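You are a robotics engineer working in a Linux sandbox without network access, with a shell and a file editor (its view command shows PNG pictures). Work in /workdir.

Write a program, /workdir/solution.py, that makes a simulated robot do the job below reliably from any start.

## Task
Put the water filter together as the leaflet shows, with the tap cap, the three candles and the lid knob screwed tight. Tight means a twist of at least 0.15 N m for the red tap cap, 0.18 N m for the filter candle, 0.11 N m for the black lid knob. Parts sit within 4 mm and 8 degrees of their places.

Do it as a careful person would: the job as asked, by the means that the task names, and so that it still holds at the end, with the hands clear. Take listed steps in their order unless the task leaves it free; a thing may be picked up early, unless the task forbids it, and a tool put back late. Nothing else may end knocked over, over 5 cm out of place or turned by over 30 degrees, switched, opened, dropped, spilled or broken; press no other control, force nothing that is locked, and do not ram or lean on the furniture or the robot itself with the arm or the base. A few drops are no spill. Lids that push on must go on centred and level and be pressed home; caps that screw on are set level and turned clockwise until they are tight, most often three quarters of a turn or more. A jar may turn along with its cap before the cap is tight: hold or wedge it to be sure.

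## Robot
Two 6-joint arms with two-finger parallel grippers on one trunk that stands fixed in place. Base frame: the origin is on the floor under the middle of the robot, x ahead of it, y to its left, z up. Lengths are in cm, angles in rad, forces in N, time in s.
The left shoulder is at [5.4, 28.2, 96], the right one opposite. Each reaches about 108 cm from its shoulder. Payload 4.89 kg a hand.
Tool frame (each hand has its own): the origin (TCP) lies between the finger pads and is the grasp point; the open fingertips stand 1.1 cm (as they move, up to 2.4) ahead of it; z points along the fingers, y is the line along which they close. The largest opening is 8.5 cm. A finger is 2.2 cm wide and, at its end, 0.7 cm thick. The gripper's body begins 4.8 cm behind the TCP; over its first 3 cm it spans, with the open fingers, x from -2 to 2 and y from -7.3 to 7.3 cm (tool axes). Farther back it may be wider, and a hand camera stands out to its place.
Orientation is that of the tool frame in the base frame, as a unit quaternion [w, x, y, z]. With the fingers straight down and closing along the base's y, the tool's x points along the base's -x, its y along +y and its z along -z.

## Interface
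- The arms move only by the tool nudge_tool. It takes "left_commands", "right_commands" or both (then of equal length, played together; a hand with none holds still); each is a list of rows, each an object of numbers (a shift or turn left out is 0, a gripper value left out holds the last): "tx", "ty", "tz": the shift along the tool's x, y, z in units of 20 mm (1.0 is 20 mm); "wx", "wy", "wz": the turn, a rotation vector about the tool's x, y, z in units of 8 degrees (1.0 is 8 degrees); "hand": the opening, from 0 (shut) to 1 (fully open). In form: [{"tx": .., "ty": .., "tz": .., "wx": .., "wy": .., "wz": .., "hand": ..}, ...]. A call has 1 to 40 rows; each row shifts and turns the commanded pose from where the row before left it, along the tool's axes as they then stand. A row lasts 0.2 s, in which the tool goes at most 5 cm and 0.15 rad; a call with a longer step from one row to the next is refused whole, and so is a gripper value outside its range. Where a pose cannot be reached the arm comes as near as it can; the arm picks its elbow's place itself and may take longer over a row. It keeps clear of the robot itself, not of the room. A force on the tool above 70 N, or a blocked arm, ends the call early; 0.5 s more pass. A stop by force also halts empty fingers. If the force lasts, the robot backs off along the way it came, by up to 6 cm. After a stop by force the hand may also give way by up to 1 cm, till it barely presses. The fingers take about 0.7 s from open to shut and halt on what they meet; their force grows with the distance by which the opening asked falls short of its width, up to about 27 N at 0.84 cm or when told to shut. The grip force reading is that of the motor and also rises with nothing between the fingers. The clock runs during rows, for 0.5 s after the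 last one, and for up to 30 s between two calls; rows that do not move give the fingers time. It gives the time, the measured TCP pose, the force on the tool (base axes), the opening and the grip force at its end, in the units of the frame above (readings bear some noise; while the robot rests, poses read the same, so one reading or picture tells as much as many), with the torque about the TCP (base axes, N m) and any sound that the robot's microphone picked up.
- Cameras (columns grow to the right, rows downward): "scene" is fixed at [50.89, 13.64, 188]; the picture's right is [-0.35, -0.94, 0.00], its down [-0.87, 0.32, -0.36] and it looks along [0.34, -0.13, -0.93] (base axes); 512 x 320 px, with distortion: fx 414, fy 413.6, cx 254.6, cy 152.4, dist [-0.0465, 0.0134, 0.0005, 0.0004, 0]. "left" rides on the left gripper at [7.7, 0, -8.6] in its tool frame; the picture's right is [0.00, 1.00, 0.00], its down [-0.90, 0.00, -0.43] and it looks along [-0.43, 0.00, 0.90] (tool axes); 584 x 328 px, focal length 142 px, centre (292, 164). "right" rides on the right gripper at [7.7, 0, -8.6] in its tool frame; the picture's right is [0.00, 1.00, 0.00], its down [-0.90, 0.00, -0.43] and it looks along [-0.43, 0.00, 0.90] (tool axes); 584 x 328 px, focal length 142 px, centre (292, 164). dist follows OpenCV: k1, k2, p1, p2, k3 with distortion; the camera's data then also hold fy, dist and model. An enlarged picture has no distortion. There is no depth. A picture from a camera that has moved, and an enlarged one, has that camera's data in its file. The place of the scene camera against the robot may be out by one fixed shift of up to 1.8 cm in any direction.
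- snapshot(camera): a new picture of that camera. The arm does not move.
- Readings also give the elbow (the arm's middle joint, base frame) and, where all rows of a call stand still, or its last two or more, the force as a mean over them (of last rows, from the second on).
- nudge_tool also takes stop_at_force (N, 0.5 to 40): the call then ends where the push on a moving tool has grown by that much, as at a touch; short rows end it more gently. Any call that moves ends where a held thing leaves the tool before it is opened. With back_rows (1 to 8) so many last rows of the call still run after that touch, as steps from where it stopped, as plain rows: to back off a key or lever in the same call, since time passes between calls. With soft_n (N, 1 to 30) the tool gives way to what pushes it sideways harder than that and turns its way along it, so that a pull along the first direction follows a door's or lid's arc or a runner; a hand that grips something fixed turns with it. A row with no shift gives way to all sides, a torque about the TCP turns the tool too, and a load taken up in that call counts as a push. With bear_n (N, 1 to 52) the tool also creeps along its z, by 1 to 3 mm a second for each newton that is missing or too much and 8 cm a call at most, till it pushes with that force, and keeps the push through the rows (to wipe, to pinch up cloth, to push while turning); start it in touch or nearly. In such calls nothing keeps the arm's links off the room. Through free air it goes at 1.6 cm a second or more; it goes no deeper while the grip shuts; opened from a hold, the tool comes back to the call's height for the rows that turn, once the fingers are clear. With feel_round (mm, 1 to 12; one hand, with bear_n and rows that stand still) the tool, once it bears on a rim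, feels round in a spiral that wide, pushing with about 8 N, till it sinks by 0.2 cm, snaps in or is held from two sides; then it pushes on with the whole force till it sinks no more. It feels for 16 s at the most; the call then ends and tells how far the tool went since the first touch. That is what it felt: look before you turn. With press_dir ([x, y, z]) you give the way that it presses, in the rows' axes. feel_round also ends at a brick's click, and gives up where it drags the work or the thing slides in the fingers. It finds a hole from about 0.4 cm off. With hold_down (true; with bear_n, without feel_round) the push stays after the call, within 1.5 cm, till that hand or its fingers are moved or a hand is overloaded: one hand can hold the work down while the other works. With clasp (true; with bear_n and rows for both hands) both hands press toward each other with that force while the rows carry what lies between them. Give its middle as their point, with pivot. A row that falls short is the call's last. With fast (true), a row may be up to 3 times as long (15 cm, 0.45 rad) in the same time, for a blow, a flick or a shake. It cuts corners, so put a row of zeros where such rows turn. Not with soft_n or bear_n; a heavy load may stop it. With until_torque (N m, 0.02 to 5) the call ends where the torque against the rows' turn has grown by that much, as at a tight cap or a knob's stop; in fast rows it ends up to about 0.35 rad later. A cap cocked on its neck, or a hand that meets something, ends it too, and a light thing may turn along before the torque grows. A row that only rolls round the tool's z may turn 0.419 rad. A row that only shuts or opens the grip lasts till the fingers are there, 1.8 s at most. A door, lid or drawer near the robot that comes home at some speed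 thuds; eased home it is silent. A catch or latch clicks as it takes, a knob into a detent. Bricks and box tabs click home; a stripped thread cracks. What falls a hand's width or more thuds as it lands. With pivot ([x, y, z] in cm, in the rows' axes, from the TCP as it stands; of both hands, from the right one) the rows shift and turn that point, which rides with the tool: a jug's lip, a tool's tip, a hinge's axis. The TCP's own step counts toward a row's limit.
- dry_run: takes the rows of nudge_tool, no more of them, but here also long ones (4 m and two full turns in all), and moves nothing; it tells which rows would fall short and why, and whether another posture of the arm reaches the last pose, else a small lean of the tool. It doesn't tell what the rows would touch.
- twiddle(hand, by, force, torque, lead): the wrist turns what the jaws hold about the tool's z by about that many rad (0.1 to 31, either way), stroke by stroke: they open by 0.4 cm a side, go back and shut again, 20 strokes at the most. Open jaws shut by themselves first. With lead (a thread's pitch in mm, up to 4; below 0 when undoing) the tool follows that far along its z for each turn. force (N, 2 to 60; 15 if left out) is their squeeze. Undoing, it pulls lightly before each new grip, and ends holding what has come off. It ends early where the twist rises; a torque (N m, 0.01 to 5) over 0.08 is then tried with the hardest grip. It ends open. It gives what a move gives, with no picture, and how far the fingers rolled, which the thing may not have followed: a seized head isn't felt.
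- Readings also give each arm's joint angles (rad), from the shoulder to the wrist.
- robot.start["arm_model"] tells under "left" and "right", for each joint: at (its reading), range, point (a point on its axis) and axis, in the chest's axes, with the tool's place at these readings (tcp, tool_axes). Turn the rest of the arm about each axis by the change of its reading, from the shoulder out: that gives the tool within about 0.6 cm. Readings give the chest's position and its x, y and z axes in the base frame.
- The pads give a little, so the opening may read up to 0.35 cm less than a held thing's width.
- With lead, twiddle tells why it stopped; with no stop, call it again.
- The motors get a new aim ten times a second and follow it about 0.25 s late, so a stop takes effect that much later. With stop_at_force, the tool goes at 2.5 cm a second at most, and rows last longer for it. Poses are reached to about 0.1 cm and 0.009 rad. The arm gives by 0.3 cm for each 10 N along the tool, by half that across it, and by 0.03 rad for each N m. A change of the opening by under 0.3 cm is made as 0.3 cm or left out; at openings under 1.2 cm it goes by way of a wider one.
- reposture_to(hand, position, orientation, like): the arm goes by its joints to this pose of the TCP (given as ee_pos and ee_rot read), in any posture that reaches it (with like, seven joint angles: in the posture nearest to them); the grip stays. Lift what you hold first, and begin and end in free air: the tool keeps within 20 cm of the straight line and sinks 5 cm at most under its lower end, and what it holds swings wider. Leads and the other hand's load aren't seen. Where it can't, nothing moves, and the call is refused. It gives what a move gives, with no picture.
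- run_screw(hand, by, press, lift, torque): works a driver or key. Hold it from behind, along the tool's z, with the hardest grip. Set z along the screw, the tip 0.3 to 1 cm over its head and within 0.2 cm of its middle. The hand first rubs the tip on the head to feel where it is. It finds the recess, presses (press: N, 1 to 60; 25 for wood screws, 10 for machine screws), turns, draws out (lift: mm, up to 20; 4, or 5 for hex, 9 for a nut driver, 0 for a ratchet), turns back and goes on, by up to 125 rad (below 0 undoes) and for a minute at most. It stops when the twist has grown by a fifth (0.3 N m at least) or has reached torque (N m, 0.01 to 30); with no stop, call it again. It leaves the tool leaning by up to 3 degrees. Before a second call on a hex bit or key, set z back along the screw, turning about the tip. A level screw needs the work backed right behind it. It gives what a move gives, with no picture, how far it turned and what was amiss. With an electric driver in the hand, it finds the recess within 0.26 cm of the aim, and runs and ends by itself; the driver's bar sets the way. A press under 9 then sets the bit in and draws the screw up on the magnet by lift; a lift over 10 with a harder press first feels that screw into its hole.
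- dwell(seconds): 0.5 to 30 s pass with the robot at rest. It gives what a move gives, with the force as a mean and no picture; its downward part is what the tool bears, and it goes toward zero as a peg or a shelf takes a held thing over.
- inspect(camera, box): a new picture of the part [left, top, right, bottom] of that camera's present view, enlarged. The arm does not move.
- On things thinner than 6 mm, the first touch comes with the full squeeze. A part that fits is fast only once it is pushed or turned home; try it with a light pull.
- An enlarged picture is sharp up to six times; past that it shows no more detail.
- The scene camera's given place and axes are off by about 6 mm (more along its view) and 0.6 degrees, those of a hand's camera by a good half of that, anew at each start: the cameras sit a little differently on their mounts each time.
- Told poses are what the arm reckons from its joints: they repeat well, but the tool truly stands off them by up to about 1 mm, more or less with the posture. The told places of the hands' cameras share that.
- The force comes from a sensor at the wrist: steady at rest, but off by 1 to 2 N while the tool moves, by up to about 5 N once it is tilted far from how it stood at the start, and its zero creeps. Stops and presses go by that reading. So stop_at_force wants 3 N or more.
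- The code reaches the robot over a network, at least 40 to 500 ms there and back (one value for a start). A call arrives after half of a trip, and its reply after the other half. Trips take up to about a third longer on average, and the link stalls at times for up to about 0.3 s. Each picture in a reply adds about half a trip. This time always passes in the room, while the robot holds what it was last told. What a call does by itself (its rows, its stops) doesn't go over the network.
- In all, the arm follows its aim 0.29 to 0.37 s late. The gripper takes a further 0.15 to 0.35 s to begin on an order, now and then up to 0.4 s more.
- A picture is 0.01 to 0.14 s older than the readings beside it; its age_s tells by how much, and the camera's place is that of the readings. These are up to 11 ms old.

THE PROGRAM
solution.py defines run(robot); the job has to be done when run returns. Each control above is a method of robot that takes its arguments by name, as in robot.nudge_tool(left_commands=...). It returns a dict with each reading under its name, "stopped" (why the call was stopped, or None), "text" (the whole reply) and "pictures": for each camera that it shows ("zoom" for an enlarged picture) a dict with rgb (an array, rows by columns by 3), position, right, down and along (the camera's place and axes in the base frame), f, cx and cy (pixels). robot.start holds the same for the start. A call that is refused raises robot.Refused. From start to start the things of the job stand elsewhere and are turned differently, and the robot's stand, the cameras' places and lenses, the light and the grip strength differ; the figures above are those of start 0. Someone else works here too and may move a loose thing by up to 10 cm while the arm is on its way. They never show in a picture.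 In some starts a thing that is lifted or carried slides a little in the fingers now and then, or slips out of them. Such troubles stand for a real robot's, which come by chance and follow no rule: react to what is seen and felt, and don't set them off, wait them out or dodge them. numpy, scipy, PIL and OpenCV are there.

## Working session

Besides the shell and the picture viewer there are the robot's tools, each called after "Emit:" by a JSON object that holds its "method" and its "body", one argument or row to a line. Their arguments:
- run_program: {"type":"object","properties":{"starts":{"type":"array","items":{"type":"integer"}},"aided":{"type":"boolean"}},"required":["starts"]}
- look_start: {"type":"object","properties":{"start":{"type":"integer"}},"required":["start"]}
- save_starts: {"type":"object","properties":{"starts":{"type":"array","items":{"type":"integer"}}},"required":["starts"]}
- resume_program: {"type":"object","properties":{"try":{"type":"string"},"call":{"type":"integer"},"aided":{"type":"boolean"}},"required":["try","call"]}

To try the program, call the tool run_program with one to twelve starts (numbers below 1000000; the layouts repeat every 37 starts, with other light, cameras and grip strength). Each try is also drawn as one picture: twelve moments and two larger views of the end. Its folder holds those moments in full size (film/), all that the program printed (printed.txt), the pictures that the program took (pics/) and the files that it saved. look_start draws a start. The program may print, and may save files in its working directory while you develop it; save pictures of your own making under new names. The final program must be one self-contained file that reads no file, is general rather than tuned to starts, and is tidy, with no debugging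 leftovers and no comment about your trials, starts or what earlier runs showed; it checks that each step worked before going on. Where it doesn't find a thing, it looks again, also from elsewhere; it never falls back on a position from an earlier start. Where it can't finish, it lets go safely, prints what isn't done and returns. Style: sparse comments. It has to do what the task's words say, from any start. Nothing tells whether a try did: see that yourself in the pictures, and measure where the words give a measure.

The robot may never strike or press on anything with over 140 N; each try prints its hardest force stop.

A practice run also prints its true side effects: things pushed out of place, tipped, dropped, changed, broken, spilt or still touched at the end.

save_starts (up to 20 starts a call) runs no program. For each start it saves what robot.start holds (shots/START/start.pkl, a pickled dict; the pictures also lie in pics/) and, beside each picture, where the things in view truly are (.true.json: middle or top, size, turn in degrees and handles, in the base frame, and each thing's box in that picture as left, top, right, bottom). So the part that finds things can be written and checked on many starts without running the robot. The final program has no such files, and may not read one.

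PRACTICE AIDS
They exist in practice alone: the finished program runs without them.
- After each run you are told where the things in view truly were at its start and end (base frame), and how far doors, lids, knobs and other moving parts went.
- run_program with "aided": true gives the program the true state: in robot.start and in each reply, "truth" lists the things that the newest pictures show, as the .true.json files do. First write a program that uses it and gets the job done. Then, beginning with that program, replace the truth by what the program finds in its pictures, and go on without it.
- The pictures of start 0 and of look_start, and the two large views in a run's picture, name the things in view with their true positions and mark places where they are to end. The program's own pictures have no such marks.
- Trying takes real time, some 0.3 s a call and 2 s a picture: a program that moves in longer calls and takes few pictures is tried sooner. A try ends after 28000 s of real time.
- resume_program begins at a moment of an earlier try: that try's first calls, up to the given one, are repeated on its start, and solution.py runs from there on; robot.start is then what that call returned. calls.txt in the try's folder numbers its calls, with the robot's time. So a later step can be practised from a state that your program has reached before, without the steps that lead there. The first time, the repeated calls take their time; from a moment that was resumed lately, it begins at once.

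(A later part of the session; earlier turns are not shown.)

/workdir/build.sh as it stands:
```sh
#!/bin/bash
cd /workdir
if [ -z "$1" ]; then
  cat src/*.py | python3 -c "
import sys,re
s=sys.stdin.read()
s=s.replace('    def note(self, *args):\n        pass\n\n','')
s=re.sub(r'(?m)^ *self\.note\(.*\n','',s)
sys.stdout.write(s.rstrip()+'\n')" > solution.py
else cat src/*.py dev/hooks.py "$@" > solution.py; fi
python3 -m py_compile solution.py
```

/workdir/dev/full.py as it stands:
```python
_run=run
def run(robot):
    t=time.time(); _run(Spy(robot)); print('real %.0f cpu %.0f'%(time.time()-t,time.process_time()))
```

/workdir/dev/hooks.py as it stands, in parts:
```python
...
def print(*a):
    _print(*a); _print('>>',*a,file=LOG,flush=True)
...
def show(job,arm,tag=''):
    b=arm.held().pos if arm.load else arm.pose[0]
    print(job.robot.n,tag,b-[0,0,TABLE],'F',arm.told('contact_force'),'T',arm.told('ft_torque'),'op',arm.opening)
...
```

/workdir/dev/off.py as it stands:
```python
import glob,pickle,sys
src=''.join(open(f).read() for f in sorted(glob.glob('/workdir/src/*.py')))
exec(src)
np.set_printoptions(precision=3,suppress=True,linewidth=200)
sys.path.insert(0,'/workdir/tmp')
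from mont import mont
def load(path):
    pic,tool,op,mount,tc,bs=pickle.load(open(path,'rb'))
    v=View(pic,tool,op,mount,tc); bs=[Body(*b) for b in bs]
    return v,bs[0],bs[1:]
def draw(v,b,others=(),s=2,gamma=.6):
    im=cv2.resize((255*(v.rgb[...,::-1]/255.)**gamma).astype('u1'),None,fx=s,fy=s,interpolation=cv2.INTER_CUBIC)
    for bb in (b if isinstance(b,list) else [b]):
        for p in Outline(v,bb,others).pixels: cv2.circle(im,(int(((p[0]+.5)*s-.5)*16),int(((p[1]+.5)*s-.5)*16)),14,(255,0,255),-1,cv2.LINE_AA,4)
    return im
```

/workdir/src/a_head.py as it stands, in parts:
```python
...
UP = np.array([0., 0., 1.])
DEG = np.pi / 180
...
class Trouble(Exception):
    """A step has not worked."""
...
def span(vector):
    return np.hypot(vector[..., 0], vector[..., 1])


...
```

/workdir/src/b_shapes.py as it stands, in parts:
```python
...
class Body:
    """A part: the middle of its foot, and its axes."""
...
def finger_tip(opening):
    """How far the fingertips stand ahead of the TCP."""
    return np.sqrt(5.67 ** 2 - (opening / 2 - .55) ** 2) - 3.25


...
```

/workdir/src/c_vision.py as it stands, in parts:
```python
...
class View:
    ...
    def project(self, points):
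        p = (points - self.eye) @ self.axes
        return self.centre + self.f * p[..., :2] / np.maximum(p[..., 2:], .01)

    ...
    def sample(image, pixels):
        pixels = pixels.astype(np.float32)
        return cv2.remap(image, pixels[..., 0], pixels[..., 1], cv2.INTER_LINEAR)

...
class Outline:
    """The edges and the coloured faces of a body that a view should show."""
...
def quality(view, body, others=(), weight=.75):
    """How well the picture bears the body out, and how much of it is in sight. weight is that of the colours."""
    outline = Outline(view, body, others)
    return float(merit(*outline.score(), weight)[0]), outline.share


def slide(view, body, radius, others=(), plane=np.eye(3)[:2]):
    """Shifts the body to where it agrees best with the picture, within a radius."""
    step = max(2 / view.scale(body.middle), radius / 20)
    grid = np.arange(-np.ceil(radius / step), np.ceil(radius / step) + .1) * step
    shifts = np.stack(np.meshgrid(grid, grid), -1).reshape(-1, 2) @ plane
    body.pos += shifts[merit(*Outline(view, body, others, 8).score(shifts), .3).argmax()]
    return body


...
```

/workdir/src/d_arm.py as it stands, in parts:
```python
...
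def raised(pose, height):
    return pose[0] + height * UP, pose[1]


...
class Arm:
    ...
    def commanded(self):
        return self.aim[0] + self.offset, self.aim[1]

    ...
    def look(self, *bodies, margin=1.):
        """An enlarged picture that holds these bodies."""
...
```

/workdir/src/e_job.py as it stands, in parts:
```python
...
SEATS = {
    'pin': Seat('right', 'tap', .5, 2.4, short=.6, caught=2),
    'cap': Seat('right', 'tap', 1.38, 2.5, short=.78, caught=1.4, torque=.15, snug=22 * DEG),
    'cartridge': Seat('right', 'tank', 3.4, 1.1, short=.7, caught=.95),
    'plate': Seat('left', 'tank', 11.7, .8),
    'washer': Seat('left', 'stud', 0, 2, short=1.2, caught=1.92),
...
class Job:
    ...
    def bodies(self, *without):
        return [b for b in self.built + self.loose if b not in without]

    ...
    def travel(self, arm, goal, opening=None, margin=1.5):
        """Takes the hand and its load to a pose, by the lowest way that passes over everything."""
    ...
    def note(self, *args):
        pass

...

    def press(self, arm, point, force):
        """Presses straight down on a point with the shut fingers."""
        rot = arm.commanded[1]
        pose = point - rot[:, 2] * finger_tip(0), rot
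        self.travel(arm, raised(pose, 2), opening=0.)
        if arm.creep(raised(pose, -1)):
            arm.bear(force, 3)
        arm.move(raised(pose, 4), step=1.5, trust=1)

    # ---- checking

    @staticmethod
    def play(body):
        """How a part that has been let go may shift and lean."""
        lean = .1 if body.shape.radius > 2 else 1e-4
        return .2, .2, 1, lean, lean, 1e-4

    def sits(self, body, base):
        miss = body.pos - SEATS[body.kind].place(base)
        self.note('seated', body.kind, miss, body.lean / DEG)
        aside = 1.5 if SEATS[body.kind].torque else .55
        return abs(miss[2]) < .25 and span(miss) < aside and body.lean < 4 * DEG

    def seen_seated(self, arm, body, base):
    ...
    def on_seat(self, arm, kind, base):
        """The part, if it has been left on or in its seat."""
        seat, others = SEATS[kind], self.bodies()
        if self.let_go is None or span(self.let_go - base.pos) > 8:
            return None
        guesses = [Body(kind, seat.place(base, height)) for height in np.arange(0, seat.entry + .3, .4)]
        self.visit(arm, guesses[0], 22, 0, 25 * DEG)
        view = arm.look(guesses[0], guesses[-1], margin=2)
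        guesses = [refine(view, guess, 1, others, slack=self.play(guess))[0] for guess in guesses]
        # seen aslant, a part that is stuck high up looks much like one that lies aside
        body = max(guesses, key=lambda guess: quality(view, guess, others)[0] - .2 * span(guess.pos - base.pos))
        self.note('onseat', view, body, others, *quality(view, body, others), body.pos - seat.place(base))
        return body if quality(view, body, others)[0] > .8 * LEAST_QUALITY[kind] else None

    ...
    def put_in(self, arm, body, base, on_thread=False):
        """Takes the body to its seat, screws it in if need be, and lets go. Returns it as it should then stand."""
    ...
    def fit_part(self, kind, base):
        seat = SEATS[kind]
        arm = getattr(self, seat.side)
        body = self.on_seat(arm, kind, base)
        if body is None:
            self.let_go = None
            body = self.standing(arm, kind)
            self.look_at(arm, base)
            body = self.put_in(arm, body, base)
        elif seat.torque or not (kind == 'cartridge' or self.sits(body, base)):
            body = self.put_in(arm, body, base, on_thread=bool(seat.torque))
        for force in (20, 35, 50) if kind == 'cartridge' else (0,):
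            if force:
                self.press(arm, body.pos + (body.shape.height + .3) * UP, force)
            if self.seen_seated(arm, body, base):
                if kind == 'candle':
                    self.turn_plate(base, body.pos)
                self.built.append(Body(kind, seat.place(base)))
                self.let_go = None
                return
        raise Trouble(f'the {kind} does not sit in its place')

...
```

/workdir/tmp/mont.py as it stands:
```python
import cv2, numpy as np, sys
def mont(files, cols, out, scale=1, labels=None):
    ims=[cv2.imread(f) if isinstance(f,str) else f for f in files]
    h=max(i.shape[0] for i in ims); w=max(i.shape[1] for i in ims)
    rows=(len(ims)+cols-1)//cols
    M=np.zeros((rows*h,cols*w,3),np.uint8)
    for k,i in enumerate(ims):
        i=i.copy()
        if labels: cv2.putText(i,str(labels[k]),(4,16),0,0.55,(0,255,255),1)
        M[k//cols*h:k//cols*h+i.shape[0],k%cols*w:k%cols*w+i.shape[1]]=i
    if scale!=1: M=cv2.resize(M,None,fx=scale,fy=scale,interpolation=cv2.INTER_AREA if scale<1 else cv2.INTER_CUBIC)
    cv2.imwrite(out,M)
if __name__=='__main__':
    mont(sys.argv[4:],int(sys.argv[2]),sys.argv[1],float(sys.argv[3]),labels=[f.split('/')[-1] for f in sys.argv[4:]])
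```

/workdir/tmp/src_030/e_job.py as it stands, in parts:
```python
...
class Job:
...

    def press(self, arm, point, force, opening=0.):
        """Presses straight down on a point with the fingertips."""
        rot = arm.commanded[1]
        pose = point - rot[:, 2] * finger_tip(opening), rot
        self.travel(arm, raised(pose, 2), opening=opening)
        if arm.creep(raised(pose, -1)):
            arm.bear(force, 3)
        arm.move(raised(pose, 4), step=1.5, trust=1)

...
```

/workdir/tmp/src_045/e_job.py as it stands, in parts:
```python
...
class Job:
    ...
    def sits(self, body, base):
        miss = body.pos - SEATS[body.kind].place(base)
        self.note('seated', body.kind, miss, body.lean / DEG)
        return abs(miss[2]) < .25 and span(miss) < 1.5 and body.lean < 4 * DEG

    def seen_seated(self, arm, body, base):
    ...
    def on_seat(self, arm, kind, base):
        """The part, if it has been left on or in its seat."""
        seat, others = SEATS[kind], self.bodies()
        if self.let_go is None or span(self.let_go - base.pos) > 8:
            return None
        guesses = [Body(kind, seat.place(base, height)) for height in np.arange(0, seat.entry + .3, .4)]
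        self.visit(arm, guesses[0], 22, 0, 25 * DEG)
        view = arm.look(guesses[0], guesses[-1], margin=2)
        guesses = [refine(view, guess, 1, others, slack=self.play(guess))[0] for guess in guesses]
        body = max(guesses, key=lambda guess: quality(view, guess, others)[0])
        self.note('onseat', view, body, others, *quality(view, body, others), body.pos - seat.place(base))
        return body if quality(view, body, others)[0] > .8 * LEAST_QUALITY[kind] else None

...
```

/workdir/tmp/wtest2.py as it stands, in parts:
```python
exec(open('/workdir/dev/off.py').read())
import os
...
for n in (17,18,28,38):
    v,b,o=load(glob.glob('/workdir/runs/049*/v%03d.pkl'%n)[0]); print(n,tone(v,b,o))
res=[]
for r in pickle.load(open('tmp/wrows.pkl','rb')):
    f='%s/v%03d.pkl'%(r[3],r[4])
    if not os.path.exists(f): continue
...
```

View /workdir/tmp/m.png

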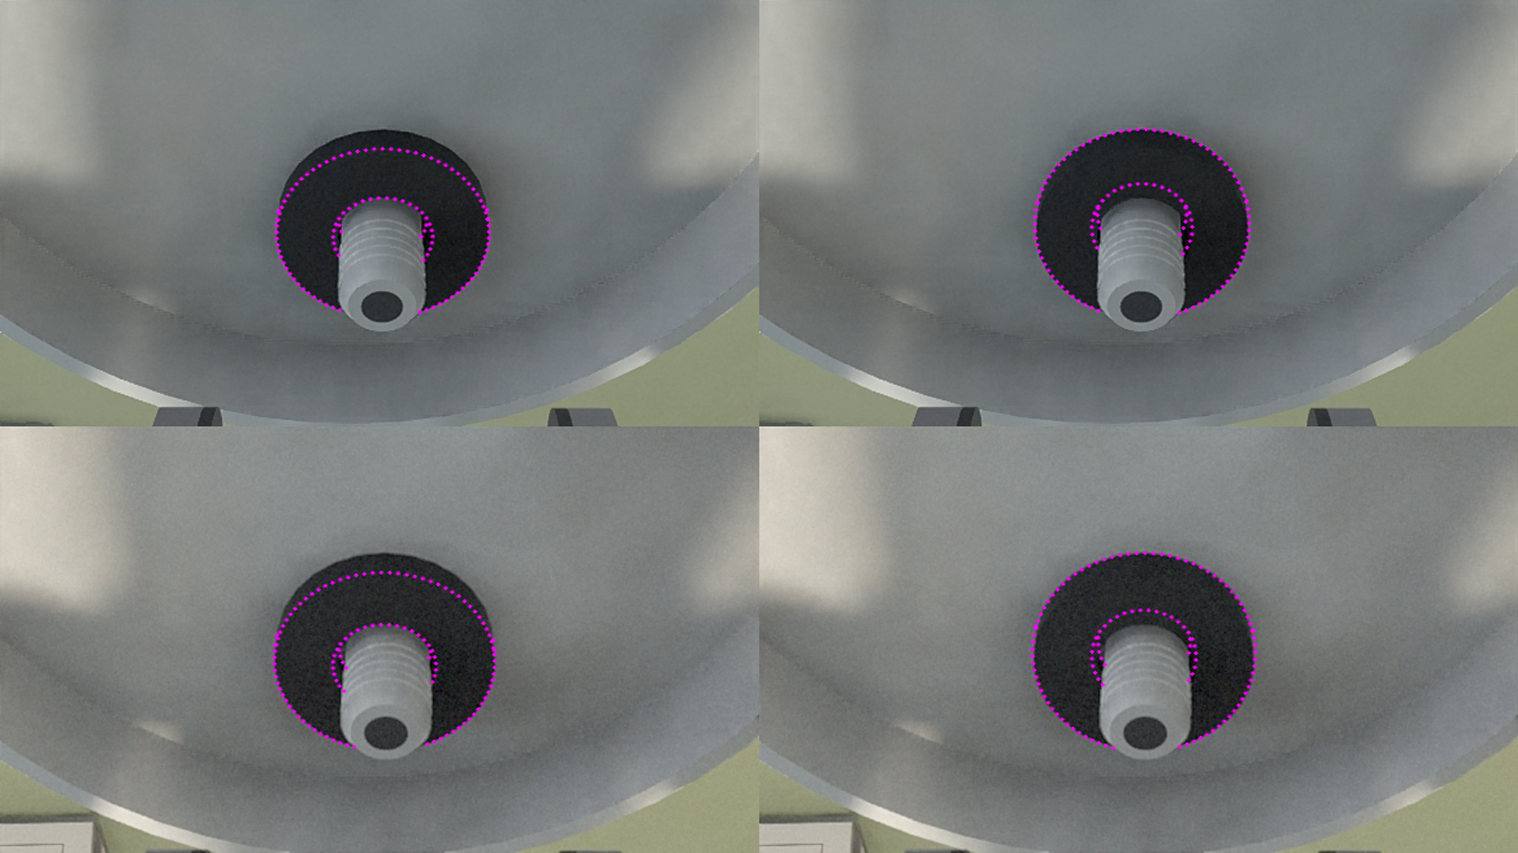

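```bash
cd /workdir && cat > tmp/wtest3.py <<'E'
exec(open('/workdir/dev/off.py').read())
import os
def bright(v,b,o):
    stud=min([x for x in o if x.kind=='stud'],key=lambda x:span(x.pos-b.pos))
    out=[]
    for h in (0,.7,1.4):
        f=Outline(v,Body('washer',stud.pos+h*UP),o).faces
        out.append(v.sample(v.tones,v.project(f)[None])[0,:,2].mean() if len(f) else np.nan)
    return np.array(out)
for n in (17,18,22,28,38):
    v,b,o=load(glob.glob('/workdir/runs/049*/v%03d.pkl'%n)[0]); print(n,bright(v,b,o))
res=[]
for r in pickle.load(open('tmp/wrows.pkl','rb')):
    f='%s/v%03d.pkl'%(r[3],r[4])
    if not os.path.exists(f): continue
    v,b,o=load(f); x=bright(v,b,o); res.append(np.r_[x,x[1:]-x[0]])
res=np.array(res); print(len(res),np.isnan(res).sum(0)); print(np.nanpercentile(res,[0,5,50,95,100],axis=0))
E
python3 tmp/wtest3.py
```

```text
17 [-0.75  -0.989 -1.036]
18 [-0.62  -0.865 -0.898]
22 [-0.737 -0.986 -1.022]
28 [-0.605 -0.768 -1.074]
38 [-0.616 -0.871 -0.943]
107 [1 1 1 1 1]
[[-2.171 -1.959 -1.538  0.047  0.468]
 [-2.066 -1.732 -1.267  0.178  0.638]
 [-1.805 -1.341 -0.909  0.449  0.889]
 [-1.444 -0.953 -0.417  0.602  1.167]
 [-1.173 -0.612  0.065  0.652  1.418]]
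```

```bash
cd /workdir && python3 - <<'E'
s=open('src/e_job.py').read()
def rep(a,b):
    global s
    assert s.count(a)==1,a
    s=s.replace(a,b)
rep("""        aside = 1.5 if SEATS[body.kind].torque else .55
        return abs(miss[2]) < .25 and span(miss) < aside and body.lean < 4 * DEG
""","""        return abs(miss[2]) < .25 and span(miss) < 1.5 and body.lean < 4 * DEG
""")
rep("""        # seen aslant, a part that is stuck high up looks much like one that lies aside
        body = max(guesses, key=lambda guess: quality(view, guess, others)[0] - .2 * span(guess.pos - base.pos))
""","""        body = max(guesses, key=lambda guess: quality(view, guess, others)[0])
""")
rep('''    def press(self, arm, point, force):
        """Presses straight down on a point with the shut fingers."""
        rot = arm.commanded[1]
        pose = point - rot[:, 2] * finger_tip(0), rot
        self.travel(arm, raised(pose, 2), opening=0.)
''','''    def press(self, arm, point, force, opening=0.):
        """Presses straight down on a point with the lowest edge of the fingertips."""
        rot = arm.commanded[1]
        pose = point - rot @ [min(1, -3 * rot[2, 0]), 0, finger_tip(opening)], rot
        self.travel(arm, raised(pose, 2), opening=opening)
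''')
rep('''    # ---- checking
''','''    def settle_washer(self, arm, stud):
        """Pushes a washer down if it has jammed high on its stud, and returns it as it should then lie."""
        low, high = (Body('washer', stud.pos + height * UP) for height in (0, 1.4))
        for force in (0, 5, 10):
            if force:
                self.press(arm, stud.pos + 1.2 * UP, force, opening=1.9)
            view = arm.look(low, high)
            self.note('settle', force, brightness(view, high, self.bodies()) - brightness(view, low, self.bodies()))
            # its shadow has the same outline, but is less dark
            if brightness(view, low, self.bodies()) < brightness(view, high, self.bodies()):
                return low
        raise Trouble('the washer does not go down its stud')

    # ---- checking
''')
rep("""        elif seat.torque or not (kind == 'cartridge' or self.sits(body, base)):
            body = self.put_in(arm, body, base, on_thread=bool(seat.torque))
""","""        elif seat.torque or not (kind in ('cartridge', 'washer') or self.sits(body, base)):
            body = self.put_in(arm, body, base, on_thread=bool(seat.torque))
        if kind == 'washer':
            body = self.settle_washer(arm, base)
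""")
open('src/e_job.py','w').write(s)
s=open('src/c_vision.py').read()
rep('''def slide(view, body''','''def brightness(view, body, others):
    """How bright the picture is where the faces of the body should show."""
    faces = Outline(view, body, others).faces
    return view.sample(view.tones, view.project(faces)[None])[0, :, 2].mean() if len(faces) else 0.


def slide(view, body''')
open('src/c_vision.py','w').write(s)
E
./build.sh dev/stuck.py
```

```text
(no output)
```

Emit:
{"method": "resume_program", "body": {
  "try": "046_start125",
  "call": 217,
  "aided": true
}}

```text
start 125: the program ran to its end; ended at 468 s after 27 calls; force stops 0; side effects: none; picture: runs/050_start125/film.png
truly, at the start (base frame, cm): steel lower tank middle [86.5, -1.6, 80.2], turned -89.0 degrees; orange valve pin middle [61.6, -4.3, 75.7], turned -79.0 degrees; mineral cartridge middle [66.9, -28.6, 77.4], turned -96.0 degrees; candle plate middle [94.0, 19.3, 75.6], turned -100.0 degrees; black washer middle [102.8, 35.4, 75.5], turned -84.0 degrees; black washer middle [96.3, 34.8, 75.5], turned -84.0 degrees; black washer middle [89.9, 34.1, 75.5], turned -84.0 degrees; yellow sealing ring middle [72.4, 38.2, 74.4], turned -76.0 degrees; clear upper tank middle [73.3, -47.0, 79.0], turned -120.0 degrees; blue sieve middle [91.5, -23.3, 74.9], turned -86.0 degrees; steel lid middle [74.3, 17.7, 76.1], turned -87.0 degrees; red tap cap middle [68.2, -5.1, 75.5], turned -109.0 degrees; filter candle middle [79.0, -14.2, 77.6], turned -122.0 degrees; filter candle middle [78.8, -22.3, 77.6], turned -118.0 degrees; filter candle middle [78.8, -30.9, 77.6], turned -85.0 degrees; black lid knob middle [95.6, -36.4, 75.2], turned -95.0 degrees
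truly, at the end (base frame, cm): steel lower tank middle [93.7, -7.3, 80.2], turned -88.0 degrees; candle plate middle [96.2, -7.1, 87.3], turned -84.0 degrees; black washer middle [102.8, 35.4, 75.5], turned -84.0 degrees; black washer middle [96.3, 34.8, 75.5], turned -84.0 degrees; black washer middle [100.1, -6.7, 87.2], turned -114.0 degrees; yellow sealing ring middle [72.4, 38.2, 74.4], turned -76.0 degrees; clear upper tank middle [73.3, -47.0, 79.0], turned -120.0 degrees; blue sieve middle [91.5, -23.3, 74.9], turned -86.0 degrees; steel lid middle [74.3, 17.7, 76.1], turned -87.0 degrees; red tap cap middle [84.3, -7.6, 81.0], turned -123.0 degrees; filter candle middle [79.0, -14.2, 77.6], turned -122.0 degrees; filter candle middle [78.8, -22.3, 77.6], turned -118.0 degrees; filter candle middle [78.8, -30.9, 77.6], turned -85.0 degrees; black lid knob middle [95.6, -36.4, 75.2], turned -95.0 degrees
[('black washer', [102.8, 35.4, 75.5]), ('black washer', [96.3, 34.8, 75.5]), ('black washer', [100.2, -6.7, 88.5])]
```

```bash
cd /workdir && cat runs/050*/log.txt | cut -c1-200; tail -15 runs/050*/calls.txt
```

```text
>> [('black washer', [102.8, 35.4, 75.5]), ('black washer', [96.3, 34.8, 75.5]), ('black washer', [100.2, -6.7, 88.5])]
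12 calibrate lid [-0.01  0.03  0.46] [74.28 17.6  73.99] [0.91 0.89 0.83 0.9 ]
14 measure plate [96.16 -7.23 85.7 ] lean 0.0 0.75 1.00 [ 0.21  0.22 -0.  ]
17 onseat washer [100.28  -6.78  86.75] lean 0.0 0.46 0.63 [ 0.15  0.04 -0.25]
18 settle 0 -0.2736283
24 settle 5 1.4051046
25 measure washer [100.15  -6.87  86.94] lean 0.0 0.68 0.65 [ 0.02 -0.05 -0.06]
25 seated washer [ 0.02 -0.05 -0.06] 0.00
230 443.6 s inspect
231 447.2 s nudge_tool
232 447.4 s inspect
233 447.7 s inspect
234 449.6 s nudge_tool
235 449.8 s inspect
236 450.5 s inspect
237 452.7 s nudge_tool
238 454.6 s nudge_tool
239 458.4 s nudge_tool
240 459.6 s nudge_tool
241 461.9 s nudge_tool
242 462.0 s inspect
243 462.2 s inspect
244 467.6 s nudge_tool
```

```bash
cd /workdir && cp -r src tmp/src_051 && ./build.sh dev/full.py && cat > tmp/judge.py <<'E'
import sys,re,numpy as np
Z={'orange valve pin':80.3,'red tap cap':81.0,'mineral cartridge':80.8,'candle plate':87.3,'black washer':87.2,'filter candle':91.1,'yellow sealing ring':87.4,'clear upper tank':92.9,'blue sieve':97.4,'steel lid':99.7,'black lid knob':101.7}
for line in sys.stdin:
    if not line.strip(): continue
    tag,rest=line.split(':',1)
    T=[(m[1].strip(),np.array(eval(m[2])),float(m[3])) for m in re.finditer(r'([a-z ]+) middle (\[.*?\]), turned (\S+)',rest)]
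    n,c,y=T[0]; h=np.array([np.cos(np.radians(y+90)),np.sin(np.radians(y+90)),0]); a=c+2.5*h
    worst=(0,'')
    for n,p,t in T[1:]:
        r=np.hypot(*(p-a)[:2])
        side=np.hypot(*(p-(a-11.92*h))[:2]) if n in('orange valve pin','red tap cap') else abs(r-4) if n in('black washer','filter candle') else r
        worst=max(worst,(np.hypot(side,p[2]-Z[n]),n))
    print(tag,len(T),'worst %.2f %s'%worst,'plate turn',[t-y for n,p,t in T if n=='candle plate'])
E
```

```text
(no output)
```

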